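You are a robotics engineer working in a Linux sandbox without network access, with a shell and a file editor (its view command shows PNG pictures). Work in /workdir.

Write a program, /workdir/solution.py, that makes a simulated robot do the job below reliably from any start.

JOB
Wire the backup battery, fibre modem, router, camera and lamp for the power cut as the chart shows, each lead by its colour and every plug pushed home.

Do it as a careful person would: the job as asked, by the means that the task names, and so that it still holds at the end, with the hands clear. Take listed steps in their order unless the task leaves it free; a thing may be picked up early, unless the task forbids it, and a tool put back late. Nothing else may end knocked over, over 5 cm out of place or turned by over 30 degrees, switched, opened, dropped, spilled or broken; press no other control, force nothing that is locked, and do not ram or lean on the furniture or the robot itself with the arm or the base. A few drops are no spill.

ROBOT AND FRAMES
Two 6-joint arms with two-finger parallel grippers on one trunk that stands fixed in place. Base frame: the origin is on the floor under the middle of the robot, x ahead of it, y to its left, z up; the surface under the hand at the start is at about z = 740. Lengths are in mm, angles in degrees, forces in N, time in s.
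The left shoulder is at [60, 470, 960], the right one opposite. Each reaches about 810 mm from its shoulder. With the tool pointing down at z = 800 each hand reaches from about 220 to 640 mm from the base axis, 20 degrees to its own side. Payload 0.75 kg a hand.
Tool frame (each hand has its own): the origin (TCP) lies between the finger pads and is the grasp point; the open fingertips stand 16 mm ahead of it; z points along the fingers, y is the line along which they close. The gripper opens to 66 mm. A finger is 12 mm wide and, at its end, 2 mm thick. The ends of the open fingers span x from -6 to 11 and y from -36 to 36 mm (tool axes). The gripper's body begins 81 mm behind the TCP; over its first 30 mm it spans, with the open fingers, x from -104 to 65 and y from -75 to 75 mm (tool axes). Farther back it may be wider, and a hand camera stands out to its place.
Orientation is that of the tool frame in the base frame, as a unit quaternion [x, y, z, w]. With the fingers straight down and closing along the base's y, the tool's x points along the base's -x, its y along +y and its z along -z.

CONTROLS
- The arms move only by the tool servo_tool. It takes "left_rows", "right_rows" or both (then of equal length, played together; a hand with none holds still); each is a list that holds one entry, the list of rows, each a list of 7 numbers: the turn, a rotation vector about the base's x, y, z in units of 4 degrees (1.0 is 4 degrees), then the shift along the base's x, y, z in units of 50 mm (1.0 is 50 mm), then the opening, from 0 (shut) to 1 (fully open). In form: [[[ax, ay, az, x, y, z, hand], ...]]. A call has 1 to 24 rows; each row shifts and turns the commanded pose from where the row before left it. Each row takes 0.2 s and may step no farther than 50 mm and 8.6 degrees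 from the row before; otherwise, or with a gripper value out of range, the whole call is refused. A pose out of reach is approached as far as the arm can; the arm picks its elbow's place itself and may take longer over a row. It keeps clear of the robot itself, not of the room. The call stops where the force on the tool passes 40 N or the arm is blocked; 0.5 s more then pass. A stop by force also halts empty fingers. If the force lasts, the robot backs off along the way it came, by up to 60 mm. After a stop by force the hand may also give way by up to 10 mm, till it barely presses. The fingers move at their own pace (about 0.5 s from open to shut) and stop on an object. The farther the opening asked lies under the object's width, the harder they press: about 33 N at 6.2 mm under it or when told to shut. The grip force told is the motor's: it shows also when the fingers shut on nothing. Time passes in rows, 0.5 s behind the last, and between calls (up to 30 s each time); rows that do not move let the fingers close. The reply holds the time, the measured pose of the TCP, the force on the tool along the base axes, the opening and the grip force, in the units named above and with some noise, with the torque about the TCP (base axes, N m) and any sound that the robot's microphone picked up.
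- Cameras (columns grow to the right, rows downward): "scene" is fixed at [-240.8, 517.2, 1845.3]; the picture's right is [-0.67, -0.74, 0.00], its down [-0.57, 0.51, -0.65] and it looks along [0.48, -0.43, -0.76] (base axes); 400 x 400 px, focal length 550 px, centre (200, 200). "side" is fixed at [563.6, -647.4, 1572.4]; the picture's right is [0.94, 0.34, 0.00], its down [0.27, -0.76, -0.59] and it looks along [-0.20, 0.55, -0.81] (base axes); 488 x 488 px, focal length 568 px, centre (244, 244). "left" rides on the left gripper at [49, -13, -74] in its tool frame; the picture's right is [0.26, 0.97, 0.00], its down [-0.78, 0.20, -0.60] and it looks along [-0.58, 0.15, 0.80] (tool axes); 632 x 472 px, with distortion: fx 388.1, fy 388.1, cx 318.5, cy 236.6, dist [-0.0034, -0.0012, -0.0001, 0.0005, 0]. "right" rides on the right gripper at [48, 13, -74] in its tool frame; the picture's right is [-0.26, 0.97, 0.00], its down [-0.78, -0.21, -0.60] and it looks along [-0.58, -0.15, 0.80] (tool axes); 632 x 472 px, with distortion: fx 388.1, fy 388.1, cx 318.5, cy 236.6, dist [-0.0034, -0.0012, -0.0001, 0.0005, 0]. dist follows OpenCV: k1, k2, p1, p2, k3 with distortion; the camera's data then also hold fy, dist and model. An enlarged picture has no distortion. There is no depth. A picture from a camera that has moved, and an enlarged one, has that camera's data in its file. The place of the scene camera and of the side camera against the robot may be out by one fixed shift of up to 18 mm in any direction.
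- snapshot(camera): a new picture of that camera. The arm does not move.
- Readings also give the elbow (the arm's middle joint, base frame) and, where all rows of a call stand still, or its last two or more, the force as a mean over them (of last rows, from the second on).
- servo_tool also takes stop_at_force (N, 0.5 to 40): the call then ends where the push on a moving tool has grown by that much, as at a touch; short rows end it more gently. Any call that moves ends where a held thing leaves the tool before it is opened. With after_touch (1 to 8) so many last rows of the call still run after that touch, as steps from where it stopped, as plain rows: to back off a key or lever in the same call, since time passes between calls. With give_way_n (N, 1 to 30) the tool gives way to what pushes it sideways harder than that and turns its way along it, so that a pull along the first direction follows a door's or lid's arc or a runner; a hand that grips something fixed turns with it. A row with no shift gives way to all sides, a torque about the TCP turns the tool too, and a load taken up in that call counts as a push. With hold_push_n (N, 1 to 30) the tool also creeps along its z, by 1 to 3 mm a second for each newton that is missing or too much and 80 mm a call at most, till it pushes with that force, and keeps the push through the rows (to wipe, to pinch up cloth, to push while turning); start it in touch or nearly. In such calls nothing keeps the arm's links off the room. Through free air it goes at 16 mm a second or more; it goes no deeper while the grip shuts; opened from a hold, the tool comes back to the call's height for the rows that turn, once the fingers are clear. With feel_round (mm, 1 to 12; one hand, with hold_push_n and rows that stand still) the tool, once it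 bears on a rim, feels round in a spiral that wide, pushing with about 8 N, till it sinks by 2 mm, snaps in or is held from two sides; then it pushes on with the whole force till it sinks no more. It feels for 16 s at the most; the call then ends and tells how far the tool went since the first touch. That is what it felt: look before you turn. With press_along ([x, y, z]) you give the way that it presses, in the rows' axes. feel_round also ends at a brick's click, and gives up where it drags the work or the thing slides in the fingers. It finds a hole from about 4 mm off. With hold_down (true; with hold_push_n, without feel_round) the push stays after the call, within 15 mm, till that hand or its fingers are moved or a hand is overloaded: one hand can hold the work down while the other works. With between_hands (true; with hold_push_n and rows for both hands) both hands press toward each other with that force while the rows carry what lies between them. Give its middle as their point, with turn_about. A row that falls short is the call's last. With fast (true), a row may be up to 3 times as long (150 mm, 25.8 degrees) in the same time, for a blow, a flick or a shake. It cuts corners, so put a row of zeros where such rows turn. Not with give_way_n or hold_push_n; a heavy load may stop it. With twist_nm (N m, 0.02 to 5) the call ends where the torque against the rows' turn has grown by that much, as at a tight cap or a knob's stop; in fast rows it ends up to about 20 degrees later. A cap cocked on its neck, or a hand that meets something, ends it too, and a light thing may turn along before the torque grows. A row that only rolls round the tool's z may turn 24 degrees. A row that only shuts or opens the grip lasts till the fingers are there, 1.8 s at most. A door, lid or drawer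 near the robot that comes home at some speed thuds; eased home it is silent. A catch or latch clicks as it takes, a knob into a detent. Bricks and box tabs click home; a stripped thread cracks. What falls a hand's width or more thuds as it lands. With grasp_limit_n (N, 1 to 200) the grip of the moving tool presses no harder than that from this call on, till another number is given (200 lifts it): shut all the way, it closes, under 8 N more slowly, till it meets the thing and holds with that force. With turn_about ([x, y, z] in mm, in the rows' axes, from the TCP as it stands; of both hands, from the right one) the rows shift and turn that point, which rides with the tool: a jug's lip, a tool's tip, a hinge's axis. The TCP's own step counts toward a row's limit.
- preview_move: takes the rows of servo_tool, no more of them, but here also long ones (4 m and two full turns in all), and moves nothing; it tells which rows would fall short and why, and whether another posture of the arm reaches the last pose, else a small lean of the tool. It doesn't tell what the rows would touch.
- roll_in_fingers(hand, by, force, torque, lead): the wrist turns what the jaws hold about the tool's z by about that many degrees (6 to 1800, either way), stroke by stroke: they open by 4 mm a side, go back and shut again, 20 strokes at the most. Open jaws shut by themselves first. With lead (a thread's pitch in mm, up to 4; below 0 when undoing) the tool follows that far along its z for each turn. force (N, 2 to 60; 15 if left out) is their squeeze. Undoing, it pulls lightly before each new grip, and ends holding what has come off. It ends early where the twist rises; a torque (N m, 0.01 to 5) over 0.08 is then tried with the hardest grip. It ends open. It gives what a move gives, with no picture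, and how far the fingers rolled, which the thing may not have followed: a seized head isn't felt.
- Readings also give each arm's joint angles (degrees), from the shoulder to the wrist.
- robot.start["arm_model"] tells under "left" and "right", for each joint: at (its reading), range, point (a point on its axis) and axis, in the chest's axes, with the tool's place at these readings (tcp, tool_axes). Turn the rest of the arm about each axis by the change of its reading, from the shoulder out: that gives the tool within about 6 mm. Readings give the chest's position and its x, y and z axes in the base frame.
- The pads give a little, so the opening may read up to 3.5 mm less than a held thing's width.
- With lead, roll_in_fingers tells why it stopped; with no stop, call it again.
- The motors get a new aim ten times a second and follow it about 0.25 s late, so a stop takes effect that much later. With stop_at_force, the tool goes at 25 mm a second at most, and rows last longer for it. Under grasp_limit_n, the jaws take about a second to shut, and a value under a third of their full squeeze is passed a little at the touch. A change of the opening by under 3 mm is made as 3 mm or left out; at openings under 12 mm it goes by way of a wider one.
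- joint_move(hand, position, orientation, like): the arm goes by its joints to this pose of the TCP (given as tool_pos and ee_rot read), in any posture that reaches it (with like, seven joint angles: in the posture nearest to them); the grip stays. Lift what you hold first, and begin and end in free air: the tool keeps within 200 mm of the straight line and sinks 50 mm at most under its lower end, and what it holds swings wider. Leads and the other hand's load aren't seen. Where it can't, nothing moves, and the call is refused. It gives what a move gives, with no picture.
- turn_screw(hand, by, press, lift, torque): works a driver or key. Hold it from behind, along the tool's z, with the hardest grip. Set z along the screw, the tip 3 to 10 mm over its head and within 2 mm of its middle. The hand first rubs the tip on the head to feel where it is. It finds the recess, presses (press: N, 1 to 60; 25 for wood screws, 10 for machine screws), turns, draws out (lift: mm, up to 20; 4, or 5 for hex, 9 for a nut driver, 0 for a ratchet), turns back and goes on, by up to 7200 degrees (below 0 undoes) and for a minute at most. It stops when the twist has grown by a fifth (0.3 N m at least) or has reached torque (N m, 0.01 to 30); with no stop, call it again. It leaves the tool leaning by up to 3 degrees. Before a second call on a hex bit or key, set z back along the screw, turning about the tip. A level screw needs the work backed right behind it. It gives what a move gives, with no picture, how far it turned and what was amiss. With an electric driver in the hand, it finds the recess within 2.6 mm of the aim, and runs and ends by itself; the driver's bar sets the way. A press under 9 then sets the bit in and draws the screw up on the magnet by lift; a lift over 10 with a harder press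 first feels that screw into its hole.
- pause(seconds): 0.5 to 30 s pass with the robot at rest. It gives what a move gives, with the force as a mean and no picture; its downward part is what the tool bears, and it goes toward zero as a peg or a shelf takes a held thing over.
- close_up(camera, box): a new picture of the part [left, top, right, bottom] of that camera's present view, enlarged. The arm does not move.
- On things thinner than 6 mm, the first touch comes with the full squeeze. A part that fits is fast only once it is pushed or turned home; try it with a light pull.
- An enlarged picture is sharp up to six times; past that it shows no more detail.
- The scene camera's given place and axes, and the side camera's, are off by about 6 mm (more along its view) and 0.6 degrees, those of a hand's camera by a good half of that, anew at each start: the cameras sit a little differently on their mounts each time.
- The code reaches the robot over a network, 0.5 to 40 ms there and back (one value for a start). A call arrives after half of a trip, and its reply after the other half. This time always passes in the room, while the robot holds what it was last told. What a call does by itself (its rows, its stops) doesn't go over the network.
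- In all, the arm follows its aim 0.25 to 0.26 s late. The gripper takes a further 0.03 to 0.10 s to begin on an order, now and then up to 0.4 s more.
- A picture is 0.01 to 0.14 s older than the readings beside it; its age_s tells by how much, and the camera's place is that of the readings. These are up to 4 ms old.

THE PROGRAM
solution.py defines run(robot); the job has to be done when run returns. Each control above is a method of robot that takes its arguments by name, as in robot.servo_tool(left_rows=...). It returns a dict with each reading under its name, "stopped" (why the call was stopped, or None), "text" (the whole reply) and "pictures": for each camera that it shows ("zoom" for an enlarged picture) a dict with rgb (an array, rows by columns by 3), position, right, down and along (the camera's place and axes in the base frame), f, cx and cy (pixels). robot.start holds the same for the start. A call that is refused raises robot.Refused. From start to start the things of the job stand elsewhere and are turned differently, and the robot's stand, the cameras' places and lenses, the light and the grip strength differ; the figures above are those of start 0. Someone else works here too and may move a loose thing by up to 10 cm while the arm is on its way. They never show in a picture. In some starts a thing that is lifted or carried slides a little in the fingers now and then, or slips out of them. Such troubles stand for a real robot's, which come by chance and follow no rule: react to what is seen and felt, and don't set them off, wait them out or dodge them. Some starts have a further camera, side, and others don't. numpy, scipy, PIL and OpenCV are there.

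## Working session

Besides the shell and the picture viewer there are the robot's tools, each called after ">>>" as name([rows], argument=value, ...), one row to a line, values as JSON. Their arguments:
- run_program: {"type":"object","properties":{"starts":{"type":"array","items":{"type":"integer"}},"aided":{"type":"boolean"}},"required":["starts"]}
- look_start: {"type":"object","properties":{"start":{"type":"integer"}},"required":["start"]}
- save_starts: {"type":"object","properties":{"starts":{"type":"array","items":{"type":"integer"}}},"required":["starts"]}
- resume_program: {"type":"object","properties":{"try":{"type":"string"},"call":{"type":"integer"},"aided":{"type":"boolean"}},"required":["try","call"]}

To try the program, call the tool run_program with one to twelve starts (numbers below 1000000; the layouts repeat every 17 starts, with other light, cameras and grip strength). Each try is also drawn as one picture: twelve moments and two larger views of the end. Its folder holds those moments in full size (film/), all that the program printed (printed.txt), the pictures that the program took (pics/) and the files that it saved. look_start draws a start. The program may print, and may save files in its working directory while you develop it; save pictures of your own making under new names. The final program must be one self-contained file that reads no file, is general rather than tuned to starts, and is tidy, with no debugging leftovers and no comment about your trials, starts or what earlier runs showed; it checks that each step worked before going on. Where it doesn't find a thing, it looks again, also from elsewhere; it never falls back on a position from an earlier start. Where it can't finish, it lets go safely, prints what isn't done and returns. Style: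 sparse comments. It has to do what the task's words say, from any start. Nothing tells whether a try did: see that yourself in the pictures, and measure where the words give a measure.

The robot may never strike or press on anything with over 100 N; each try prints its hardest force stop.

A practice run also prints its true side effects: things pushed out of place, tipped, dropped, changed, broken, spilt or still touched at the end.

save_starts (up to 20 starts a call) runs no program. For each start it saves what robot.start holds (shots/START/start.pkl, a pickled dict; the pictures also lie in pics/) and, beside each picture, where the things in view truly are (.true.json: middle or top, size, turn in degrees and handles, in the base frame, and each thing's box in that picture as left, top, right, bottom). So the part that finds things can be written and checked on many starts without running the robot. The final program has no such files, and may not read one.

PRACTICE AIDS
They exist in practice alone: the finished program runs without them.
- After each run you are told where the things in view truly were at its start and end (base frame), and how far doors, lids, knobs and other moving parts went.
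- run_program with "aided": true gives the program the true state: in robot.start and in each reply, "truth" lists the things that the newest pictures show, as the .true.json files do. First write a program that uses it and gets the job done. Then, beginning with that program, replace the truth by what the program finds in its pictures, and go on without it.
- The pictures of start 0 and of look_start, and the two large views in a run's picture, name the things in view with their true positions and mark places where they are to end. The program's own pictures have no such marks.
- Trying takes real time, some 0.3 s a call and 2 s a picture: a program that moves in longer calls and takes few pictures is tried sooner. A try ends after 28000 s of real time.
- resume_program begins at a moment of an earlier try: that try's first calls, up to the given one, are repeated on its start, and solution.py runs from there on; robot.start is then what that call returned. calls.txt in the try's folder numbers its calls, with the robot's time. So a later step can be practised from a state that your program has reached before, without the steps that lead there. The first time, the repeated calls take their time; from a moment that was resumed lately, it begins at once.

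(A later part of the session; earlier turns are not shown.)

View /workdir/v/a.png

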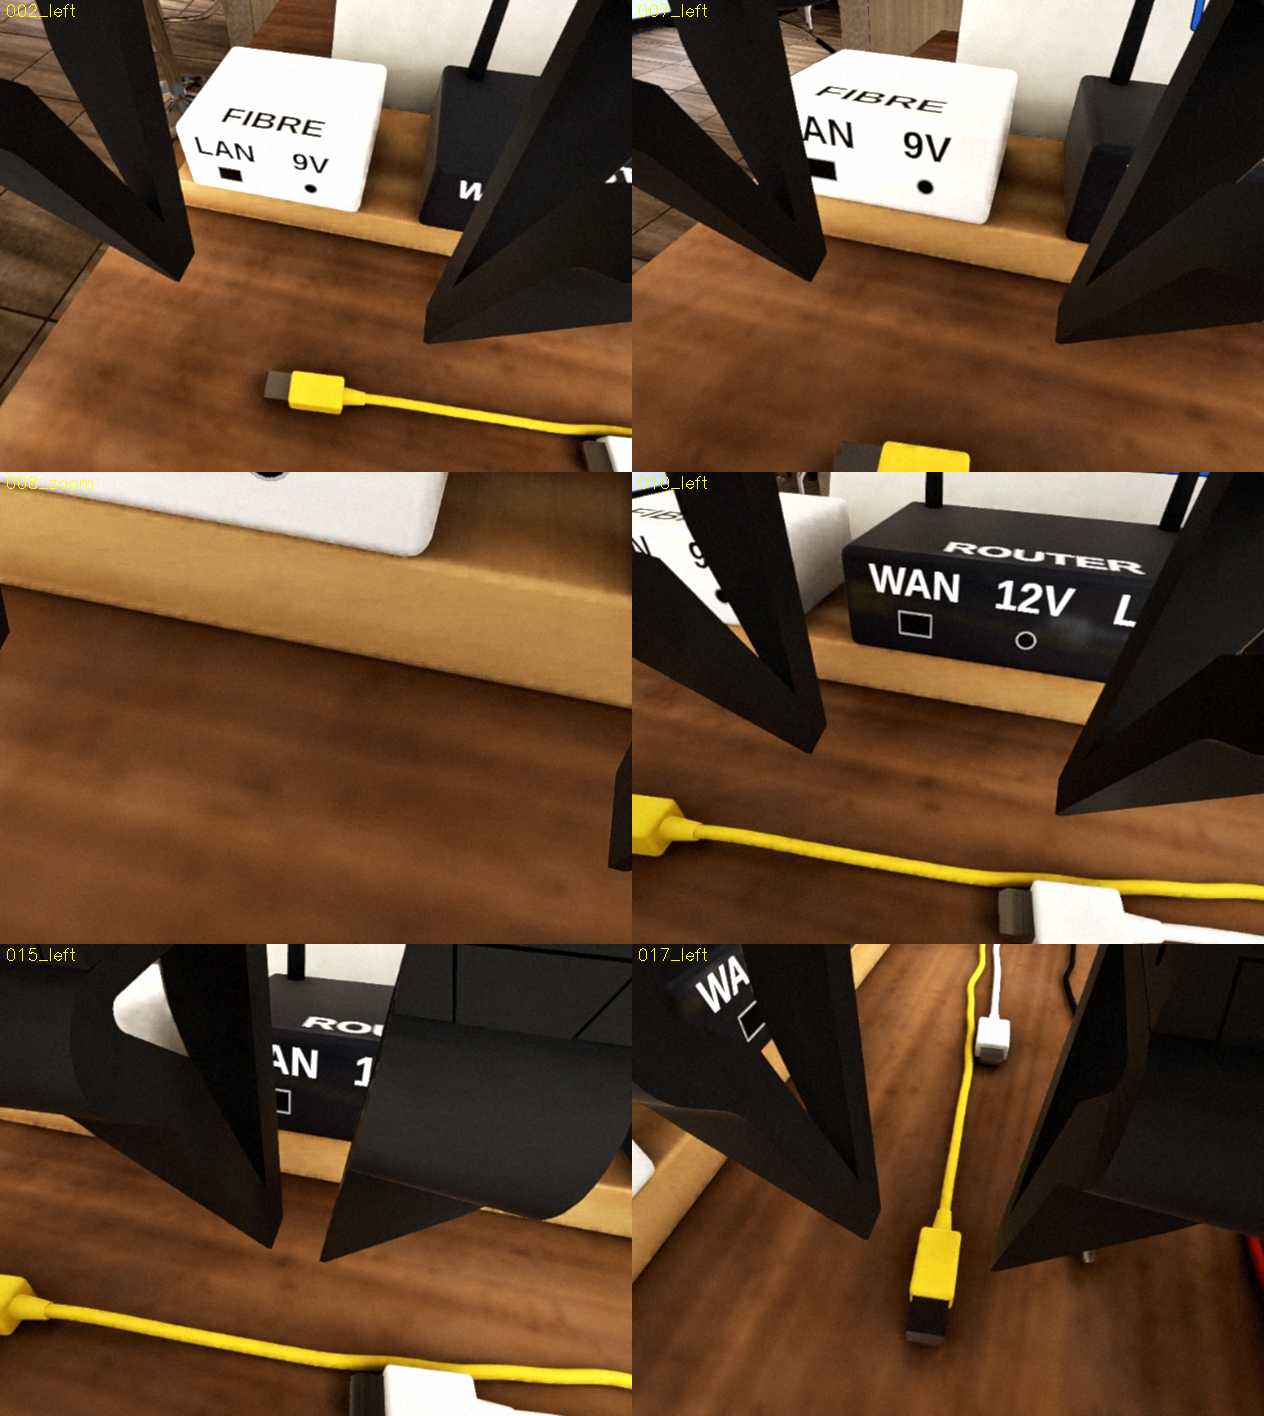

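View /workdir/v/b.png

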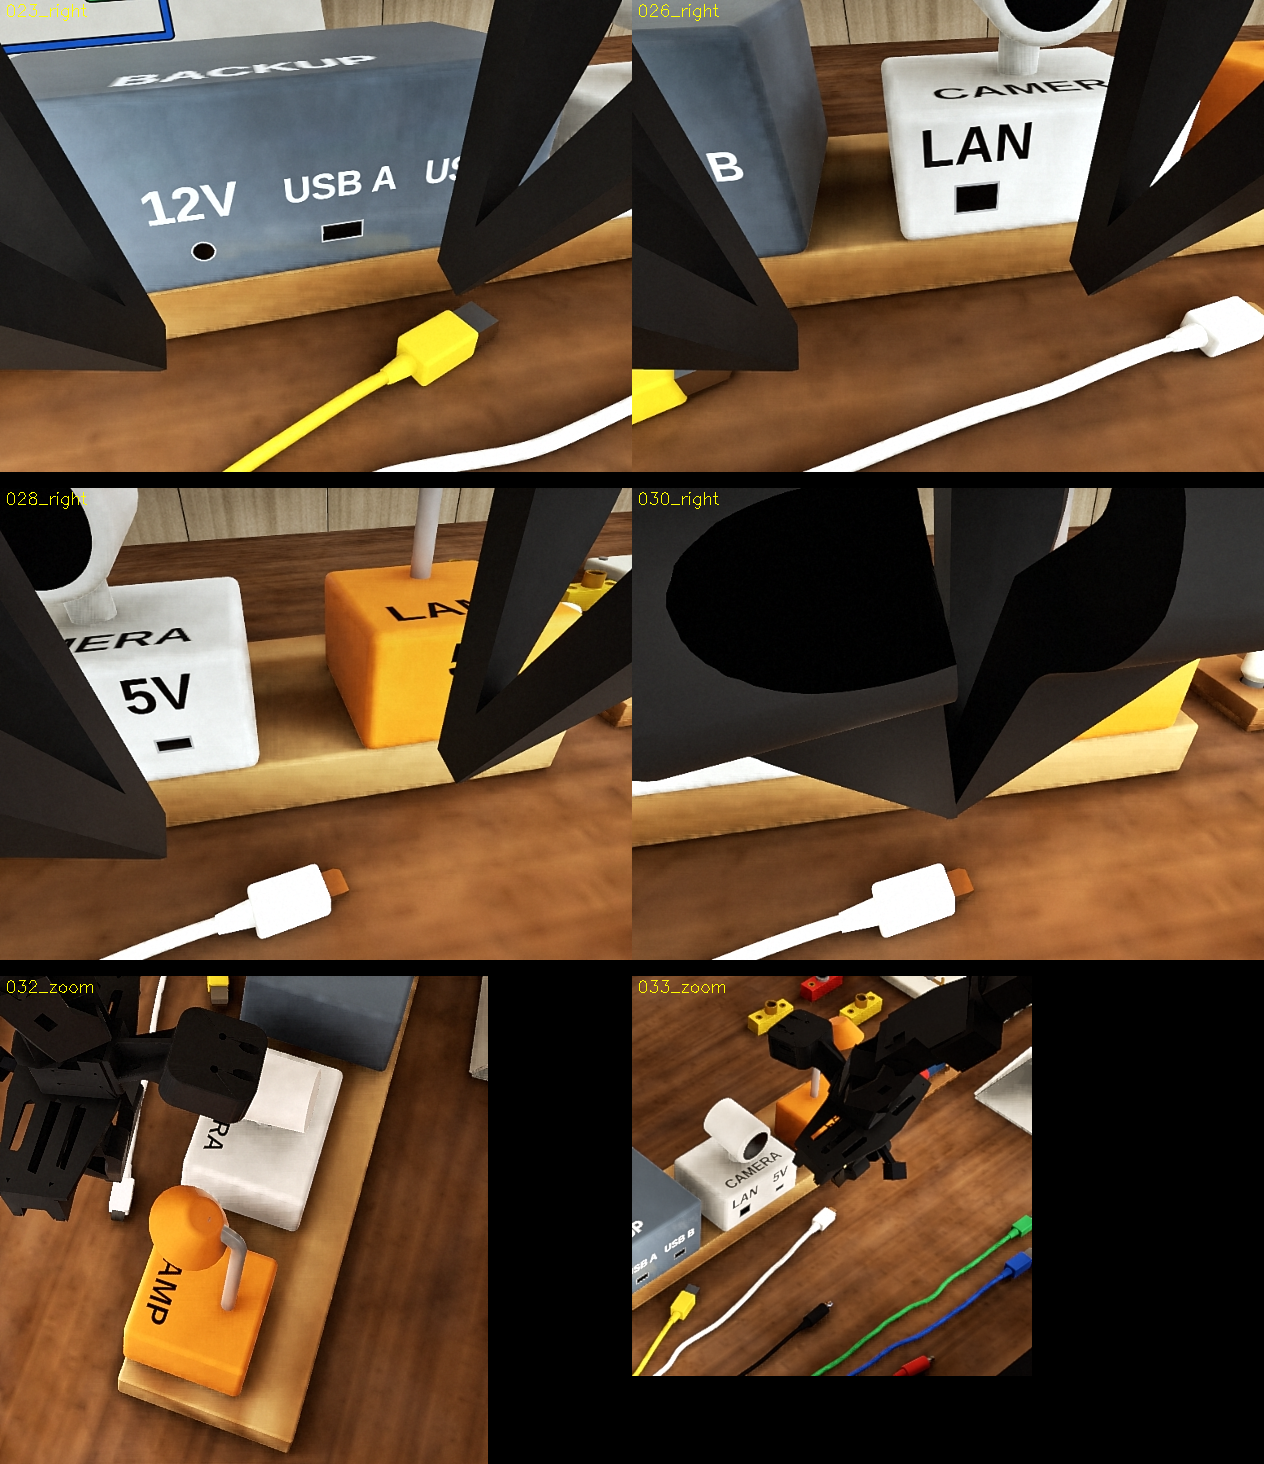

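```bash
cd /workdir; mkdir -p exp; cat > exp/base.py <<'E'
import numpy as np, pickle, time
from scipy.spatial.transform import Rotation as Rot

def ori(yaw, pitch, roll=0.0):
    return (Rot.from_euler('ZXY', [yaw, roll, -pitch], degrees=True) * Rot.from_quat([0, 1, 0, 0]))

class Exp:
    def __init__(s, robot):
        s.robot = robot
        s.last = robot.start
        s.log = []
        s.cmd = {h: s.rd(h) for h in ('left', 'right')}
        s.g = {h: s.last[h + '_gripper_width'] / 66 for h in ('left', 'right')}
        s.log.append(('start', None, dict(robot.start)))
    def rd(s, h):
        return np.array(s.last[h + '_tool_pos']), Rot.from_quat(s.last[h + '_ee_rot'])
    def rec(s, h, r, rows=None):
        s.last = r
        s.log.append(('move', h, dict(r, cmd=(s.cmd[h][0].copy(), s.cmd[h][1].as_quat()), rows=rows)))
    def rows(s, h, poses, g=None, **kw):
        if g is not None: s.g[h] = g
        p0, R0 = s.cmd[h]; rows = []
        for p, R in poses:
            rows.append([*map(float, (R * R0.inv()).as_rotvec(degrees=True) / 4), *map(float, (p - p0) / 50), min(1.0, s.g[h])])
            p0, R0 = p, R
        r = s.robot.servo_tool(**{h + '_rows': [rows]}, **kw)
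        s.cmd[h] = (np.array(p0), R0)
        s.rec(h, r, rows)
        if r['stopped']: print('STOPPED', r['stopped'])
        return r
    def move(s, h, p, R=None, g=None, step=25, rest=2, **kw):
        p0, R0 = s.cmd[h]
        if R is None: R = R0
        d = np.array(p, float) - p0; w = (R * R0.inv()).as_rotvec()
        n = int(max(1, np.ceil(np.linalg.norm(d) / step), np.ceil(np.degrees(np.linalg.norm(w)) / 6)))
        P = [(p0 + d * k / n, Rot.from_rotvec(w * k / n) * R0) for k in range(1, n + 1)]
        P += [P[-1]] * rest
        for i in range(0, len(P), 24):
            r = s.rows(h, P[i:i + 24], g, **kw)
        return r
    def snap(s, cam):
        r = s.robot.snapshot(camera=cam)
        s.log.append(('pic', cam, dict(r['pictures'][cam], read=s.last, truth=r.get('truth'))))
        return r['pictures'][cam]
    def zoom(s, cam, box):
        r = s.robot.close_up(camera=cam, box=[float(b) for b in box])
        s.log.append(('zoom', cam, dict(r['pictures']['zoom'], read=s.last, box=box, truth=r.get('truth'))))
        return r['pictures']['zoom']
    def save(s, name='log.pkl'):
        pickle.dump(s.log, open(name, 'wb'))
E
cat > exp/e2.py <<'E'
def run(robot):
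    e = Exp(robot)
    rng = np.random.default_rng(1)
    try:
        for h, ys, home in (('left', np.linspace(330, -30, 22), [330, 330, 980]), ('right', np.linspace(-470, 30, 28), [330, -330, 980])):
            o = 'right' if h == 'left' else 'left'
            e.move(o, [330, 330 if o == 'left' else -330, 980], ori(0, 0))
            for y in ys:
                p = [rng.uniform(330, 420) - 0.06 * y, y, rng.uniform(795, 880)]
                e.move(h, p, ori(rng.uniform(-25, 25), rng.uniform(15, 40), rng.uniform(-8, 8)))
                e.snap(h)
            e.move(h, [380, 150 if h == 'left' else -150, 830], ori(0, 30))
            p0 = e.cmd[h][0].copy()
            for ax in range(3):
                for k in [*range(1, 11), *range(9, -11, -1), *range(-9, 1)]:
                    e.move(h, p0 + np.eye(3)[ax] * k * 1.5, rest=2)
            e.move(h, home, ori(0, 0))
    finally:
        e.save()
E
cat exp/base.py exp/e2.py > solution.py
```

```text
(no output)
```

>>> run_program(starts=[0], aided=true)

```text
start 0: the program ran to its end; ended at 374 s after 346 calls; force stops 0; side effects: none; picture: runs/003_start0/film.png
truly, at the start (base frame, mm): yellow lead middle [422.0, 44.0, 743.0]; yellow plug middle [397.0, 228.0, 746.0], turned 7.0 degrees; yellow plug middle [463.0, -135.0, 746.0], turned -160.0 degrees; white lead middle [426.0, -112.0, 743.0]; white plug middle [401.0, 89.0, 745.0], turned 8.0 degrees; white plug middle [454.0, -309.0, 744.0], turned -171.0 degrees; black lead middle [361.0, -13.0, 743.0]; black plug middle [346.0, 189.0, 746.0], turned 4.0 degrees; black plug middle [372.0, -216.0, 746.0], turned -176.0 degrees; green lead middle [321.0, -222.0, 743.0]; green plug middle [322.0, 4.0, 745.0], turned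 0.0 degrees; green plug middle [318.0, -447.0, 744.0], turned 180.0 degrees; red lead middle [286.0, 9.0, 743.0]; red plug middle [280.0, 257.0, 746.0], turned 1.0 degrees; red plug middle [269.0, -238.0, 746.0], turned 169.0 degrees; blue lead middle [299.0, -136.0, 743.0]
truly, at the end (base frame, mm): yellow lead middle [422.0, 44.0, 743.0]; yellow plug middle [397.0, 228.0, 746.0], turned 7.0 degrees; yellow plug middle [463.0, -135.0, 746.0], turned -160.0 degrees; white lead middle [426.0, -112.0, 743.0]; white plug middle [401.0, 89.0, 745.0], turned 8.0 degrees; white plug middle [454.0, -309.0, 744.0], turned -171.0 degrees; black lead middle [361.0, -13.0, 743.0]; black plug middle [346.0, 189.0, 746.0], turned 4.0 degrees; black plug middle [372.0, -216.0, 746.0], turned -176.0 degrees; green lead middle [321.0, -222.0, 743.0]; green plug middle [322.0, 4.0, 745.0], turned 0.0 degrees; green plug middle [318.0, -447.0, 744.0], turned 180.0 degrees; red lead middle [286.0, 9.0, 743.0]; red plug middle [280.0, 257.0, 746.0], turned 1.0 degrees; red plug middle [269.0, -238.0, 746.0], turned 169.0 degrees; blue lead middle [299.0, -136.0, 743.0]
```

```bash
cd /workdir; cat > kin.py <<'E'
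import numpy as np
from scipy.spatial.transform import Rotation as Rot
def rotm(axis, a):
    x,y,z=axis; K=np.array([[0,-z,y],[z,0,-x],[-y,x,0]])
    return np.eye(3)+np.sin(a)*K+(1-np.cos(a))*K@K
class Kin:
    def __init__(s, start, h):
        m=start['arm_model'][h]; I=[0,1,3,4,5,6]
        A=np.array(start['chest axes']).T; c=np.array(start['chest position'])
        s.q0=np.radians(np.array(m['at'])[I]); s.rng=np.radians(np.array(m['range'])[I])
        s.pt=np.array(m['point'])[I]@A.T+c; s.ax=np.array(m['axis'])[I]@A.T
        s.ax/=np.linalg.norm(s.ax,axis=1)[:,None]
        s.p0=A@np.array(m['tcp'])+c; s.R0=Rot.from_matrix(A@np.array(m['tool_axes']).T).as_matrix()
    def fk(s,q):
        R=np.eye(3); t=np.zeros(3); ax=[];pt=[]
        for j in range(6):
            ax.append(R@s.ax[j]); pt.append(R@s.pt[j]+t)
            Rj=rotm(s.ax[j],q[j]-s.q0[j]); t=t+R@(s.pt[j]-Rj@s.pt[j]); R=R@Rj
        p=R@s.p0+t; ax=np.array(ax); pt=np.array(pt)
        return p,R@s.R0,np.vstack([np.cross(ax,p-pt).T,ax.T])
    def ik(s,p,R,q):
        q=np.array(q)
        for _ in range(30):
            p1,R1,J=s.fk(q); e=np.r_[p-p1,Rot.from_matrix(R@R1.T).as_rotvec()]
            if np.abs(e).max()<1e-6: break
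            q=q+np.linalg.solve(J,e)
        return q
E
cat > an1.py <<'E'
import pickle,numpy as np,cv2
from kin import *
np.set_printoptions(precision=2,suppress=True,linewidth=170)
L=pickle.load(open('runs/003_start0/log.pkl','rb'))
st=L[0][2]
for h in ['left','right']:
    K=Kin(st,h); D=[];T=[];Q=[];E=[]
    for k,hh,r in L:
        if k=='move' and hh==h:
            q=np.radians(np.array(r[h+'_joint angles'])[[0,1,3,4,5,6]])
            p,R,J=K.fk(q)
            E.append(p-r[h+'_tool_pos'])
            qm=K.ik(np.array(r[h+'_tool_pos']),Rot.from_quat(r[h+'_ee_rot']).as_matrix(),q)
            qc=K.ik(r['cmd'][0],Rot.from_quat(r['cmd'][1]).as_matrix(),q)
            J[:3]/=1000
            tau=J.T@np.r_[r.get(h+'_mean force',r[h+'_wrist_force']),r[h+'_moment']]
            D.append(np.degrees(qc-qm));T.append(tau);Q.append(np.degrees(qm))
    D=np.array(D);T=np.array(T);Q=np.array(Q);print(h,'fk err',np.abs(E).max(0))
    for j in range(6):
        a=np.polyfit(np.radians(D[:,j]),T[:,j],1); print(j,'k',a,'res',np.std(np.polyval(a,np.radians(D[:,j]))-T[:,j]).round(3),'D range',np.percentile(D[:,j],[2,50,98]))
    if h=='left':
        for i in range(1,75): print(D[i],T[i],Q[i])
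E
python3 an1.py
```

```text
left fk err [0.61 0.75 0.67]
0 k [-64.05  -0.17] res 0.423 D range [-0.6  -0.27  0.26]
1 k [-47.32   0.45] res 0.65 D range [-0.81  0.01  1.54]
2 k [-133.      2.14] res 1.225 D range [0.13 0.96 1.69]
3 k [0.37 0.06] res 0.239 D range [-5.14 -2.22 -0.59]
4 k [-15.22  -0.37] res 0.915 D range [-1.92 -1.16 -0.56]
5 k [-0.18  0.02] res 0.069 D range [0.55 2.11 4.77]
[-0.22  1.4   0.79 -5.69 -2.41  5.02] [-0.18  0.24  1.84  0.06  0.74 -0.01] [ 33.15  -6.19 142.57 -24.53  17.01  52.81]
[  0.19   2.28   0.36 -16.31  -0.49  16.53] [-0.47 -0.33  1.23  0.05  0.61 -0.04] [ 35.23   3.18 140.   -67.21  13.12  90.99]
[ 0.21  1.65  0.03 -4.44 -1.9   3.82] [-0.27  0.38  2.08  0.17  0.87  0.1 ] [ 37.16   9.74 134.58 -22.71  18.68  54.22]
[ 0.05  1.22  0.33 -3.17  0.03  3.55] [-0.69 -0.61  1.04  0.17  0.67 -0.05] [ 49.34  15.85 131.77 -76.83  33.42 113.21]
[-0.27  0.01  0.35 -1.75 -1.33  1.51] [0.1  1.6  1.3  0.32 0.1  0.1 ] [ 43.56  13.99 119.65 -25.95  38.02  50.37]
[ 0.09  1.53  0.96 -3.72 -0.51  4.26] [ 0.03 -1.1  -0.95 -0.27 -0.05 -0.06] [ 53.61  18.63 125.85 -61.53  34.03 111.33]
[-0.33  1.24  0.14 -5.06 -1.5   4.72] [-0.04  0.07  2.03  0.24  0.87  0.04] [ 44.17  20.7  121.09 -42.4   20.48  85.09]
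[-0.19 -0.64  0.98 -1.48 -1.73  0.91] [ 0.03  1.59  1.    0.27 -0.1   0.09] [ 51.05  17.74 108.01 -26.22  50.87  70.99]
[ 0.12  0.49  0.58 -1.04 -1.23  1.33] [-0.32  0.38  2.28  0.06  1.22 -0.16] [ 52.67  22.56 104.65 -23.74  52.28  78.84]
[-0.31 -0.48  1.34 -4.75 -1.18  4.74] [ 0.38  0.47 -1.86 -0.23 -0.8  -0.05] [ 51.49  14.53 119.49 -46.85  21.97  77.61]
[-0.07  0.51  0.51 -0.68 -0.85  1.62] [-0.81 -0.    1.93  0.19  1.16 -0.14] [ 67.1   20.74 107.68 -45.09  57.31 111.82]
[-0.25  1.   -0.23 -1.15 -0.7   0.99] [-0.7   0.18  2.09  0.52  1.28  0.17] [ 64.45  31.47 104.58 -46.09  48.15 103.06]
[ 0.17  0.68 -0.06 -1.16 -0.56  1.39] [-0.77  0.03  1.99  0.32  1.21 -0.03] [ 65.78  32.6   99.3  -45.26  53.81  99.78]
[-0.37 -0.74  0.49 -0.59 -1.12  0.93] [ 0.06  1.2   1.09  0.21  0.18 -0.01] [ 64.7   32.69  91.36 -29.71  59.78  99.37]
[-0.22 -0.05  1.   -0.66 -1.25  1.21] [-0.81  0.09  2.12  0.33  1.51 -0.1 ] [ 70.24  36.43  83.19 -37.27  72.15 104.26]
[-0.02  0.28  0.5  -0.48 -1.2   0.43] [-0.94  0.59  2.73  0.18  2.07  0.11] [ 59.58  43.35  72.32 -22.8   65.57  81.9 ]
[ 0.43 -1.28  1.82 -1.55 -1.6   1.61] [ 0.58  0.62 -2.08 -0.05 -1.47  0.04] [ 63.26  27.91  92.57 -22.01  43.93  61.12]
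[-0.12 -0.66  1.89 -1.04 -2.14  0.57] [-0.32  0.7   2.78  0.14  1.83  0.08] [ 57.1   43.42  72.57 -11.22  53.19  58.43]
[-0.   -0.29  1.48 -0.56 -1.49  1.19] [-0.7   0.46  2.67  0.18  2.06 -0.11] [ 65.02  49.16  64.71 -26.91  64.53  81.9 ]
[ 0.32 -1.31  3.09 -0.67 -2.05  2.03] [-1.69  0.83  2.68  0.04  2.71 -0.08] [ 65.53  59.75  40.72 -30.87  82.86  86.79]
[ 0.42 -1.49  1.26 -1.88 -0.57  2.24] [ 0.73  0.64 -2.24 -0.34 -1.59 -0.04] [ 67.84  40.98  81.39 -46.88  40.17  85.97]
[-0.43 -0.71  1.01 -1.81 -1.01  1.34] [ 0.58  0.94 -1.53 -0.09 -1.08  0.07] [ 55.91  23.98 109.89 -42.31  37.24  88.2 ]
[-0.59 -0.55  0.8  -1.93 -1.11  1.53] [ 0.7   1.55 -0.44  0.14 -0.92  0.06] [ 55.88  23.94 109.89 -42.09  37.31  87.73]
[-0.5  -0.43  0.64 -2.11 -1.15  1.77] [ 0.19  1.78  0.92  0.32 -0.17  0.08] [ 55.61  23.93 109.84 -41.82  37.34  87.23]
[-0.54 -0.29  0.58 -2.17 -1.23  1.81] [0.14 1.73 1.53 0.36 0.14 0.02] [ 55.47  23.91 109.69 -41.67  37.4   86.92]
[-0.39 -0.09  0.44 -2.01 -1.1   1.81] [-0.03  1.38  1.83  0.38  0.57  0.03] [ 55.14  23.83 109.61 -41.74  37.25  86.65]
[-0.43 -0.    0.44 -2.25 -1.22  1.89] [0.18 1.35 1.78 0.41 0.5  0.05] [ 55.    23.86 109.39 -41.4   37.35  86.29]
[-0.45  0.15  0.32 -2.1  -1.15  1.74] [0.05 1.13 1.73 0.39 0.53 0.07] [ 54.85  23.82 109.3  -41.45  37.25  86.17]
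[-0.39  0.21  0.58 -2.21 -1.25  1.98] [0.1  0.72 1.89 0.4  0.77 0.06] [ 54.61  23.89 108.82 -41.24  37.33  85.66]
[-0.4   0.36  0.58 -2.17 -1.13  1.94] [-0.15  0.69  1.95  0.37  0.82  0.05] [ 54.44  23.86 108.61 -41.18  37.21  85.43]
[-0.52  0.47  0.58 -2.04 -1.16  1.74] [-0.31  0.39  2.11  0.39  1.01  0.08] [ 54.39  23.87 108.39 -41.21  37.21  85.35]
[-0.34  0.57  0.68 -2.22 -1.23  2.13] [-0.29  0.18  2.14  0.34  1.07  0.04] [ 54.03  23.9  108.06 -40.93  37.27  84.7 ]
[-0.15  0.43  0.92 -2.33 -1.21  2.42] [-0.03 -0.11  0.62  0.14  0.33  0.03] [ 54.02  23.9  108.04 -40.92  37.27  84.68]
[ 0.02  0.31  1.13 -2.24 -1.17  2.53] [-0.11 -0.75 -1.2  -0.26 -0.33 -0.05] [ 54.02  23.91 108.05 -41.12  37.25  84.84]
[ 0.07  0.2   1.22 -2.41 -1.14  2.7 ] [ 0.09 -0.57 -1.62 -0.39 -0.72 -0.11] [ 54.14  23.9  108.19 -41.05  37.23  84.94]
[ 0.05  0.09  1.18 -2.49 -1.15  2.72] [ 0.2  -0.37 -1.69 -0.26 -0.87 -0.03] [ 54.35  23.89 108.44 -41.06  37.26  85.2 ]
[ 0.03 -0.03  1.15 -2.36 -1.16  2.57] [ 0.09 -0.11 -1.56 -0.33 -0.75 -0.08] [ 54.54  23.89 108.68 -41.29  37.28  85.62]
[ 0.06 -0.11  0.99 -2.31 -1.07  2.49] [ 0.43 -0.11 -1.88 -0.29 -0.98 -0.04] [ 54.69  23.85 109.06 -41.43  37.22  85.97]
[-0.   -0.25  1.08 -2.27 -1.06  2.38] [ 0.31  0.16 -1.82 -0.33 -1.03 -0.08] [ 54.93  23.87 109.19 -41.56  37.23  86.34]
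[ 0.04 -0.35  1.14 -2.43 -1.13  2.56] [ 0.13  0.3  -1.94 -0.33 -1.12 -0.04] [ 55.07  23.85 109.33 -41.51  37.32  86.44]
[ 0.09 -0.41  1.05 -2.28 -1.06  2.57] [ 0.3   0.55 -1.94 -0.3  -1.24 -0.07] [ 55.2   23.8  109.64 -41.74  37.27  86.7 ]
[ 0.01 -0.44  1.21 -2.4  -1.19  2.65] [ 0.35  0.63 -1.96 -0.33 -1.32 -0.07] [ 55.46  23.71 109.69 -41.72  37.42  86.89]
[-0.05 -0.48  1.04 -2.22 -1.06  2.36] [ 0.35  0.73 -1.93 -0.31 -1.27 -0.06] [ 55.71  23.63 110.07 -41.98  37.32  87.44]
[ 0.11 -0.58  1.18 -2.25 -1.15  2.45] [ 0.29  0.64 -1.83 -0.32 -1.12 -0.08] [ 55.73  23.62 110.14 -42.04  37.43  87.62]
[ 0.2  -0.56  1.09 -2.18 -1.16  2.48] [ 0.1   0.53 -2.08 -0.41 -1.11 -0.07] [ 55.83  23.49 110.43 -42.19  37.46  87.86]
[ 0.01 -0.4   0.89 -2.18 -0.97  2.36] [ 0.43  0.64 -2.07 -0.34 -1.33 -0.08] [ 56.2   23.21 110.83 -42.28  37.31  88.25]
[ 0.12 -0.5   1.07 -2.25 -0.97  2.54] [ 0.39  0.56 -1.92 -0.25 -1.23 -0.03] [ 56.27  23.19 110.86 -42.3   37.33  88.33]
[ 0.08 -0.35  1.08 -2.39 -0.96  2.76] [ 0.5   0.85 -1.76 -0.29 -1.28 -0.1 ] [ 56.5   22.94 111.05 -42.24  37.35  88.38]
[ 0.01 -0.49  1.33 -2.49 -1.2   2.74] [ 0.23  0.67 -1.52 -0.28 -1.06 -0.08] [ 56.75  22.97 111.01 -42.22  37.63  88.66]
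[ 0.09 -0.45  1.28 -2.49 -1.16  2.81] [ 0.3   0.52 -1.97 -0.29 -1.24 -0.03] [ 56.87  22.82 111.25 -42.3   37.62  88.86]
[ 0.01 -0.45  1.25 -2.47 -1.2   2.6 ] [ 0.43  0.68 -1.9  -0.28 -1.31 -0.05] [ 57.13  22.7  111.47 -42.4   37.69  89.33]
[-0.04 -0.44  1.29 -2.51 -1.25  2.62] [ 0.31  0.61 -1.98 -0.34 -1.31 -0.07] [ 57.37  22.59 111.63 -42.43  37.77  89.58]
[-0.2  -0.25  0.92 -2.17 -1.04  2.32] [ 0.39  0.48 -1.45 -0.17 -0.88 -0.  ] [ 57.35  22.5  111.81 -42.69  37.52  89.61]
[-0.4  -0.13  0.75 -2.12 -1.09  2.08] [ 0.36  0.94 -0.46  0.02 -0.51  0.01] [ 57.35  22.5  111.78 -42.67  37.55  89.59]
[-0.44 -0.03  0.59 -2.07 -1.13  1.76] [ 0.2   1.12  0.45  0.22 -0.11  0.06] [ 57.21  22.51 111.74 -42.64  37.56  89.65]
[-0.4   0.04  0.45 -2.19 -1.16  2.  ] [0.12 1.2  1.36 0.4  0.32 0.1 ] [ 56.98  22.54 111.68 -42.44  37.55  89.14]
[-0.44  0.11  0.41 -2.02 -1.23  1.74] [-0.06  1.02  1.64  0.32  0.57  0.02] [ 56.83  22.59 111.52 -42.52  37.59  89.14]
[-0.48  0.31  0.32 -2.12 -1.11  1.77] [-0.02  0.89  1.8   0.4   0.7   0.09] [ 56.69  22.5  111.41 -42.34  37.45  88.84]
[-0.3   0.4   0.39 -2.26 -1.15  2.1 ] [-0.17  0.79  1.81  0.38  0.74  0.08] [ 56.33  22.52 111.13 -42.12  37.46  88.24]
[-0.35  0.5   0.46 -2.22 -1.18  2.07] [-0.12  0.65  2.02  0.41  0.9   0.07] [ 56.18  22.54 110.86 -42.07  37.47  88.  ]
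[-0.43  0.64  0.38 -2.05 -1.19  1.74] [-0.12  0.42  1.94  0.37  0.9   0.06] [ 56.09  22.52 110.73 -42.16  37.45  88.07]
[-0.4   0.64  0.39 -2.11 -1.08  1.79] [-0.17  0.16  2.01  0.43  1.05  0.09] [ 55.88  22.63 110.51 -42.01  37.31  87.75]
[-0.3   0.42  0.78 -2.27 -1.26  2.11] [-0.03  0.28  1.2   0.28  0.59  0.08] [ 55.64  22.68 110.43 -41.98  37.33  87.48]
[-0.25  0.31  1.02 -2.4  -1.14  2.14] [ 0.41 -0.13 -1.    0.04 -0.47  0.12] [ 55.47  22.63 110.49 -41.97  37.05  87.5 ]
[-0.29  0.15  1.07 -2.32 -1.04  2.11] [ 0.76 -0.27 -1.47  0.02 -0.77  0.12] [ 55.38  22.62 110.74 -42.18  36.8   87.57]
[-0.34 -0.02  1.26 -2.54 -1.2   2.29] [ 0.66  0.05 -1.49  0.03 -0.83  0.15] [ 55.3   22.62 110.84 -42.09  36.79  87.45]
[-0.4  -0.21  1.36 -2.63 -1.42  2.22] [ 0.67  0.32 -1.5   0.   -0.91  0.1 ] [ 55.24  22.64 111.05 -42.13  36.85  87.56]
[-0.47 -0.31  1.24 -2.62 -1.45  2.35] [ 0.6   0.65 -1.69  0.02 -1.1   0.14] [ 55.18  22.58 111.46 -42.27  36.73  87.49]
[-0.34 -0.46  1.21 -2.48 -1.26  2.29] [ 0.67  0.78 -1.77 -0.03 -1.2   0.11] [ 54.91  22.56 111.79 -42.54  36.38  87.59]
[-0.44 -0.49  1.27 -2.52 -1.3   2.35] [ 0.68  0.87 -1.61 -0.05 -1.15  0.08] [ 54.88  22.43 112.02 -42.63  36.26  87.58]
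[-0.47 -0.49  1.33 -2.59 -1.35  2.41] [ 0.79  0.71 -1.76 -0.08 -1.16  0.07] [ 54.78  22.27 112.25 -42.7   36.15  87.57]
[-0.49 -0.48  1.42 -2.69 -1.43  2.52] [ 0.76  0.67 -1.85 -0.08 -1.21  0.08] [ 54.66  22.09 112.47 -42.73  36.07  87.5 ]
[-0.38 -0.29  1.09 -2.36 -1.27  2.28] [ 0.64  0.38 -1.61 -0.12 -1.03  0.01] [ 54.69  22.07 112.5  -42.93  36.07  87.7 ]
[-0.25 -0.12  0.8  -2.24 -1.12  2.25] [ 0.17  0.86 -0.04  0.05 -0.39 -0.  ] [ 54.69  22.05 112.5  -42.92  36.09  87.68]
right fk err [0.51 0.71 0.63]
0 k [-6.84 -0.1 ] res 0.497 D range [-3.66 -0.54 -0.05]
1 k [-15.51   0.88] res 0.784 D range [-0.36  1.49  5.32]
2 k [-50.38   4.  ] res 1.805 D range [2.63 4.41 5.76]
3 k [0.02 0.04] res 0.242 D range [-18.98 -11.93   2.64]
4 k [-3.85 -0.4 ] res 1.085 D range [-10.71  -5.48  -3.56]
5 k [0.02 0.  ] res 0.055 D range [-4.15 12.82 19.6 ]
```

```bash
cd /workdir; cat > an2.py <<'E'
import pickle,numpy as np,cv2
from kin import *
np.set_printoptions(precision=1,suppress=True,linewidth=170)
L=pickle.load(open('runs/003_start0/log.pkl','rb'))
st=L[0][2]
for h in ['left','right']:
    n=0
    for k,hh,r in L:
        if k=='move' and hh==h:
            n+=1
            if n<34: print(h,r['cmd'][0],np.array(r[h+'_tool_pos'])-r['cmd'][0],(Rot.from_quat(r[h+'_ee_rot'])*Rot.from_quat(r['cmd'][1]).inv()).as_rotvec(degrees=True),r[h+'_joint angles'],len(r['rows']),r['clock'],[l for l in r['text'].split('\n') if not l.startswith(('left_','right_','chest','clock'))])
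E
python3 an2.py | cut -c1-330
```

```text
left [356.3 330.  875.8] [-1.5 -2.5  7.4] [ 0.1  1.  -0.2] [27.9, -10.0, 0.0, 148.5, -43.2, 5.1, 53.0] 10 4.9 ["left hand out of reach, approached as far as the arm can: row 8 (row 8: the arm can't take that pose from this posture; short by 5.0 mm and 1.0 degrees)", "left joints allow a turn about the tool's z of: [240.0, -130.0
left [349.3 312.9 865.4] [-2.  -1.5  7.2] [-0.2  0.8  0.3] [33.1, -6.2, 0.0, 142.6, -24.4, 16.9, 52.6] 5 6.4 ["left joints allow a turn about the tool's z of: [230.0, -120.0]"]
left [380.1 295.7 840.7] [-3.1  1.7  9.1] [0.2 1.1 0.1] [35.3, 3.2, 0.0, 140.0, -67.4, 13.2, 91.2] 4 7.8 ["left joints allow a turn about the tool's z of: [270.0, -80.0]"]
left [354.1 278.6 806.4] [-2.6  1.5  7.4] [-0.2  0.8  0.7] [37.1, 9.8, 0.0, 134.6, -22.5, 18.7, 53.9] 5 9.4 ["left joints allow a turn about the tool's z of: [230.0, -120.0]"]
left [381.8 261.4 818.8] [-0.6 -0.8  6. ] [-0.   0.6  0. ] [49.3, 15.8, 0.0, 131.9, -77.1, 33.3, 113.4] 6 11.1 ["left joints allow a turn about the tool's z of: [290.0, -60.0]"]
left [380.6 244.3 841. ] [-4.4 -0.6 -0. ] [ 0.5  1.3 -0. ] [43.6, 14.0, 0.0, 119.7, -26.0, 38.0, 50.5] 6 13.0 ["left joints allow a turn about the tool's z of: [220.0, -120.0]"]
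left [362.8 227.1 804.8] [ 1.5 -4.2 10.6] [-0.5  0.4 -0.1] [53.6, 18.6, 0.0, 125.9, -61.5, 34.0, 111.4] 6 14.8 ["left joints allow a turn about the tool's z of: [280.0, -60.0]"]
left [400.  210.  798.4] [-4.  -0.6  6.5] [0.3 0.9 0.1] [44.1, 20.7, 0.0, 121.1, -42.3, 20.4, 85.0] 5 16.3 ["left joints allow a turn about the tool's z of: [260.0, -90.0]"]
left [376.1 192.9 867.5] [-3.3 -0.9 -1.6] [0.8 1.4 0.5] [51.1, 17.7, 0.0, 108.0, -26.2, 50.9, 70.9] 6 18.1 ["left joints allow a turn about the tool's z of: [240.0, -100.0]"]
left [365.3 175.7 838.4] [-0.6 -0.2  5.3] [ 0.1  0.6 -0.1] [52.7, 22.6, 0.0, 104.6, -23.7, 52.3, 78.8] 4 19.4 ["left joints allow a turn about the tool's z of: [250.0, -90.0]"]
left [382.  158.6 861.9] [-1.3 -3.9 -0.4] [ 0.7  1.1 -0.2] [51.5, 14.6, 0.0, 119.5, -47.0, 22.1, 77.7] 8 21.6 ["left joints allow a turn about the tool's z of: [250.0, -100.0]"]
left [328.9 141.4 867.7] [-0.5 -0.7  5.4] [ 0.5  0.3 -0.5] [67.1, 20.7, 0.0, 107.6, -45.0, 57.4, 111.7] 8 23.8 ["left joints allow a turn about the tool's z of: [280.0, -60.0]"]
left [347.2 124.3 795.6] [-3.3  0.5  5.7] [0.1 0.4 0.1] [64.4, 31.5, 0.0, 104.6, -46.0, 48.1, 103.0] 6 25.5 ["left joints allow a turn about the tool's z of: [270.0, -70.0]"]
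left [348.9 107.1 813.3] [-1.   2.1  3.8] [0.3 0.7 0.1] [65.8, 32.7, 0.0, 99.2, -45.3, 53.9, 99.8] 3 26.7 ["left joints allow a turn about the tool's z of: [270.0, -70.0]"]
left [338.1  90.  836. ] [-4.1  0.6 -4.1] [ 1.4  0.8 -0.4] [64.7, 32.6, 0.0, 91.5, -29.8, 59.6, 99.4] 5 28.2 ["left joints allow a turn about the tool's z of: [270.0, -70.0]"]
left [327.8  72.9 852.2] [-2.1 -1.9  3.8] [ 0.6  0.5 -0.2] [70.2, 36.4, 0.0, 83.3, -37.3, 72.1, 104.3] 4 29.6 ["left joints allow a turn about the tool's z of: [280.0, -70.0]"]
left [386.1  55.7 815.9] [-1.2  0.3  4.6] [0.3 0.4 0.2] [59.6, 43.4, 0.0, 72.3, -22.8, 65.7, 81.9] 5 31.2 ["left joints allow a turn about the tool's z of: [250.0, -90.0]"]
left [333.3  38.6 865.2] [ 2.8 -1.1 -3.8] [1.  1.1 0.3] [63.3, 27.9, 0.0, 92.6, -22.2, 43.8, 61.3] 8 33.3 ["left joints allow a turn about the tool's z of: [230.0, -110.0]"]
left [390.9  21.4 810.2] [-1.6 -3.   1.9] [0.5 1.  0.2] [57.1, 43.4, 0.0, 72.7, -11.3, 53.1, 58.5] 6 35.1 ["left joints allow a turn about the tool's z of: [230.0, -110.0]"]
left [367.6   4.3 804. ] [ 0.3 -1.8  4. ] [ 0.5  0.4 -0.2] [65.0, 49.2, 0.0, 64.7, -26.9, 64.5, 82.0] 5 36.7 ["left joints allow a turn about the tool's z of: [250.0, -90.0]"]
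left [389.6 -12.9 831.7] [ 2.3 -0.7  1.7] [ 0.7  0.9 -0.2] [65.5, 59.8, 0.0, 40.7, -30.9, 82.9, 86.8] 5 38.2 ["left joints allow a turn about the tool's z of: [260.0, -80.0]"]
left [362.6 -30.  841.2] [  2.2   1.2 -10.4] [1.4 1.  0. ] [67.9, 41.0, 0.0, 81.4, -47.0, 40.2, 86.0] 8 40.4 ["left joints allow a turn about the tool's z of: [260.0, -90.0]"]
left [380. 150. 830.] [-2.9 -3.2 -2.6] [0.6 0.9 0.1] [55.9, 24.0, 0.0, 109.9, -42.3, 37.3, 88.1] 10 43.0 ["left joints allow a turn about the tool's z of: [260.0, -80.0]"]
left [381.5 150.  830. ] [-4.6 -2.9 -2.5] [ 0.7  1.  -0. ] [55.8, 23.9, 0.0, 109.9, -41.9, 37.3, 87.5] 3 44.1 ["left joints allow a turn about the tool's z of: [260.0, -80.0]"]
left [383. 150. 830.] [-4.9 -1.6 -2.5] [ 0.8  1.2 -0. ] [55.6, 23.9, 0.0, 109.9, -41.8, 37.3, 87.1] 3 45.2 ["left joints allow a turn about the tool's z of: [260.0, -80.0]"]
left [384.5 150.  830. ] [-5.3 -1.5 -1.8] [ 0.8  1.2 -0. ] [55.5, 23.9, 0.0, 109.8, -41.7, 37.3, 86.9] 3 46.3 ["left joints allow a turn about the tool's z of: [260.0, -90.0]"]
left [386. 150. 830.] [-4.4 -0.8 -0.7] [ 0.7  1.  -0. ] [55.1, 23.9, 0.0, 109.5, -41.6, 37.3, 86.6] 3 47.5 ["left joints allow a turn about the tool's z of: [260.0, -90.0]"]
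left [387.5 150.  830. ] [-5.  -0.8 -0.3] [0.7 1.1 0.1] [55.0, 23.9, 0.0, 109.4, -41.5, 37.3, 86.4] 3 48.6 ["left joints allow a turn about the tool's z of: [260.0, -90.0]"]
left [389. 150. 830.] [-5.1 -0.8  0.5] [0.6 1.  0. ] [54.9, 23.9, 0.0, 109.3, -41.4, 37.3, 86.1] 3 49.7 ["left joints allow a turn about the tool's z of: [260.0, -90.0]"]
left [390.5 150.  830. ] [-3.9 -1.7  2.1] [0.5 0.9 0. ] [54.6, 23.9, 0.0, 108.9, -41.3, 37.3, 85.7] 3 50.8 ["left joints allow a turn about the tool's z of: [260.0, -90.0]"]
left [392. 150. 830.] [-3.7 -2.4  3.3] [ 0.3  0.8 -0.1] [54.5, 23.9, 0.0, 108.6, -41.1, 37.2, 85.4] 3 52.0 ["left joints allow a turn about the tool's z of: [260.0, -90.0]"]
left [393.5 150.  830. ] [-4.  -3.2  4.3] [ 0.1  0.7 -0.1] [54.4, 23.9, 0.0, 108.4, -41.1, 37.2, 85.2] 3 53.1 ["left joints allow a turn about the tool's z of: [260.0, -90.0]"]
left [395. 150. 830.] [-2.8 -2.7  5.4] [ 0.1  0.7 -0.1] [54.0, 23.9, 0.0, 108.0, -40.9, 37.2, 84.7] 3 54.2 ["left joints allow a turn about the tool's z of: [260.0, -90.0]"]
right [ 330. -330.  980.] [0.1 2.4 2.3] [0.3 0.5 0.1] [27.5, -7.9, 0.0, 114.0, 0.5, 74.1, 27.2] 10 2.5 ["right joints allow a turn about the tool's z of: [140.0, -200.0]"]
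right [ 381.3 -470.   801.2] [-4.1 21.  30.3] [1.  3.7 1.9] [7.7, 0.4, 0.0, 148.1, -74.8, 6.4, 92.0] 12 184.5 ["right hand out of reach, approached as far as the arm can: row 9 (row 9: the arm can't take that pose from this posture; short by 7.0 mm and 1.0 degrees)", "right joints allow a turn about the tool's z of: [90.0, -270.
right [ 368.7 -451.5  827. ] [-11.9  16.2  21.4] [-0.   5.1  1.2] [11.4, -5.8, 0.0, 148.1, -30.6, 14.1, 42.0] 4 185.9 ["right joints allow a turn about the tool's z of: [130.0, -210.0]"]
right [ 408.8 -433.   866.4] [-11.4  18.3  24.5] [-0.4  4.8  2.1] [8.5, -3.9, 0.0, 131.7, 2.6, 33.1, -7.0] 5 187.5 ["right joints allow a turn about the tool's z of: [180.0, -170.0]"]
right [ 388.  -414.4  804.3] [-6.2 18.1 30.6] [1.4 3.7 1.4] [20.1, 5.2, 0.0, 134.6, -25.4, 28.7, 54.0] 7 189.5 ["right joints allow a turn about the tool's z of: [120.0, -230.0]"]
right [ 381.9 -395.9  844. ] [-8.7 19.2 24.8] [-1.5  4.4  2.4] [9.0, -5.2, 0.0, 143.0, 41.3, 19.1, -52.0] 9 191.8 ["right joints allow a turn about the tool's z of: [230.0, -120.0]"]
right [ 421.  -377.4  845.7] [-11.7  16.2  24.7] [-1.7  4.3  1.8] [15.6, 0.5, 0.0, 134.6, 10.6, 17.9, -16.4] 4 193.2 ["right joints allow a turn about the tool's z of: [190.0, -160.0]"]
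right [ 358.5 -358.9  836.5] [-10.9  15.7  26.2] [0.8 4.7 1.7] [29.7, -0.3, 0.0, 133.0, -15.1, 38.4, 53.4] 9 195.6 ["right joints allow a turn about the tool's z of: [120.0, -230.0]"]
right [ 421.1 -340.4  820.1] [-13.3  15.2  26.4] [-1.3  5.2  1.2] [27.9, 7.7, 0.0, 129.4, -25.6, 23.7, 33.3] 8 197.7 ["right joints allow a turn about the tool's z of: [140.0, -210.0]"]
right [ 436.2 -321.9  829.1] [-12.  13.  26.] [0.3 4.8 1.1] [36.5, 12.1, 0.0, 124.0, -49.4, 35.1, 82.4] 7 199.7 ["right joints allow a turn about the tool's z of: [90.0, -250.0]"]
right [ 414.2 -303.3  811. ] [-15.1  15.5  22.5] [-0.1  4.7  2.1] [30.9, 12.2, 0.0, 123.9, -10.6, 28.4, 43.8] 6 201.4 ["right joints allow a turn about the tool's z of: [130.0, -220.0]"]
right [ 382.2 -284.8  877.8] [-9.3 16.1 22.3] [-1.1  5.   1.6] [40.5, -1.0, 0.0, 128.7, -28.1, 32.0, 53.8] 6 203.2 ["right joints allow a turn about the tool's z of: [120.0, -230.0]"]
right [ 373.8 -266.3  828.6] [-14.7  16.3  25.3] [-1.3  4.2  2.4] [33.5, 6.9, 0.0, 126.6, 10.5, 30.0, 2.6] 6 205.0 ["right joints allow a turn about the tool's z of: [170.0, -170.0]"]
right [ 413.1 -247.8  825.6] [-10.4  11.7  24.9] [-0.9  4.6  1.7] [40.0, 14.4, 0.0, 116.7, -21.2, 34.6, 46.6] 6 206.7 ["right joints allow a turn about the tool's z of: [130.0, -220.0]"]
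right [ 389.1 -229.3  796.4] [-7.6 15.7 28.3] [-0.3  4.2  1.8] [51.9, 18.5, 0.0, 123.9, -63.2, 32.1, 102.6] 5 208.3 ["right joints allow a turn about the tool's z of: [70.0, -280.0]"]
right [ 410.  -210.7  832.6] [-10.4   9.8  24.9] [0.2 4.3 0.8] [53.1, 22.1, 0.0, 107.9, -44.3, 52.1, 92.3] 5 209.9 ["right joints allow a turn about the tool's z of: [80.0, -260.0]"]
right [ 368.8 -192.2  879.9] [-8.9 14.5 20.3] [-0.9  4.4  1.6] [57.8, 12.1, 0.0, 112.7, -40.0, 49.8, 93.1] 5 211.4 ["right joints allow a turn about the tool's z of: [80.0, -260.0]"]
right [ 413.  -173.7  848.6] [-14.8  14.4  23.2] [-0.   4.8  1.4] [54.7, 23.1, 0.0, 101.0, -37.2, 53.1, 79.5] 5 213.0 ["right joints allow a turn about the tool's z of: [90.0, -250.0]"]
right [ 379.5 -155.2  826.6] [-12.9  14.9  24.6] [-0.2  4.8  1.5] [53.0, 24.8, 0.0, 98.0, -16.8, 53.7, 61.3] 5 214.6 ["right joints allow a turn about the tool's z of: [110.0, -230.0]"]
right [ 388.8 -136.7  828. ] [-12.4  17.4  17.3] [-1.7  4.8  2.2] [52.3, 21.0, 0.0, 109.0, -22.3, 28.3, 54.9] 6 216.3 ["right joints allow a turn about the tool's z of: [120.0, -230.0]"]
right [ 403.  -118.1  846.2] [-8.6 12.3 22. ] [-0.4  4.6  1.1] [58.9, 30.0, 0.0, 89.9, -35.4, 58.1, 85.2] 7 218.3 ["right joints allow a turn about the tool's z of: [90.0, -260.0]"]
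right [342.7 -99.6 876.8] [-10.2  14.5  16.6] [-1.5  4.5  1.3] [65.5, 20.5, 0.0, 100.2, -35.0, 50.6, 82.4] 5 219.8 ["right joints allow a turn about the tool's z of: [90.0, -250.0]"]
right [389.9 -81.1 797.9] [-15.2  14.7  23.2] [0.  4.3 2.4] [62.1, 37.4, 0.0, 85.8, -33.5, 54.3, 94.8] 6 221.6 ["right joints allow a turn about the tool's z of: [80.0, -270.0]"]
right [348.  -62.6 875.9] [-7.3 10.4  8.9] [-0.9  4.7  0.9] [65.5, 36.5, 0.0, 72.8, -25.2, 76.1, 87.0] 6 223.4 ["right joints allow a turn about the tool's z of: [80.0, -260.0]"]
right [397.2 -44.1 818.5] [-11.7  12.3  22.1] [0.5 4.2 0.9] [58.1, 48.4, 0.0, 57.1, -13.3, 77.5, 77.6] 6 225.2 ["right joints allow a turn about the tool's z of: [90.0, -250.0]"]
right [348.8 -25.6 840.6] [-7.6 13.4 12.8] [-1.9  4.3  2.3] [69.4, 34.5, 0.0, 86.9, -42.1, 49.3, 97.2] 8 227.3 ["right joints allow a turn about the tool's z of: [70.0, -270.0]"]
right [402.1  -7.  852.1] [-10.8  14.5  20.4] [-2.4  4.5  1.4] [64.7, 39.6, 0.0, 73.1, -36.4, 53.6, 61.3] 7 229.3 ["right joints allow a turn about the tool's z of: [110.0, -230.0]"]
right [339.9  11.5 825.6] [-7.3 11.  19.8] [0.3 4.1 1.6] [70.0, 53.4, 0.0, 49.4, -26.2, 82.2, 92.0] 9 231.6 ["right joints allow a turn about the tool's z of: [80.0, -260.0]"]
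right [352.   30.  819.5] [-9.2 11.  22.3] [0.3 4.1 1.8] [70.8, 54.4, 0.0, 49.3, -30.5, 76.6, 96.8] 4 233.0 ["right joints allow a turn about the tool's z of: [70.0, -270.0]"]
right [ 380. -150.  830.] [-8.6 15.4 17.1] [-1.   4.8  1.6] [56.0, 22.6, 0.0, 105.9, -32.3, 41.7, 76.7] 10 235.6 ["right joints allow a turn about the tool's z of: [100.0, -250.0]"]
right [ 381.5 -150.   830. ] [-9.8 15.2 17.2] [-1.1  4.8  1.7] [56.0, 22.5, 0.0, 105.9, -32.3, 41.6, 76.5] 3 236.7 ["right joints allow a turn about the tool's z of: [100.0, -250.0]"]
right [ 383. -150.  830.] [-11.1  14.9  17.2] [-1.1  4.8  1.8] [55.9, 22.5, 0.0, 105.9, -32.2, 41.6, 76.4] 3 237.8 ["right joints allow a turn about the tool's z of: [100.0, -250.0]"]
right [ 384.5 -150.   830. ] [-12.1  14.3  17. ] [-1.2  4.8  1.7] [55.8, 22.5, 0.0, 105.9, -32.1, 41.6, 76.2] 3 238.9 ["right joints allow a turn about the tool's z of: [100.0, -250.0]"]
```

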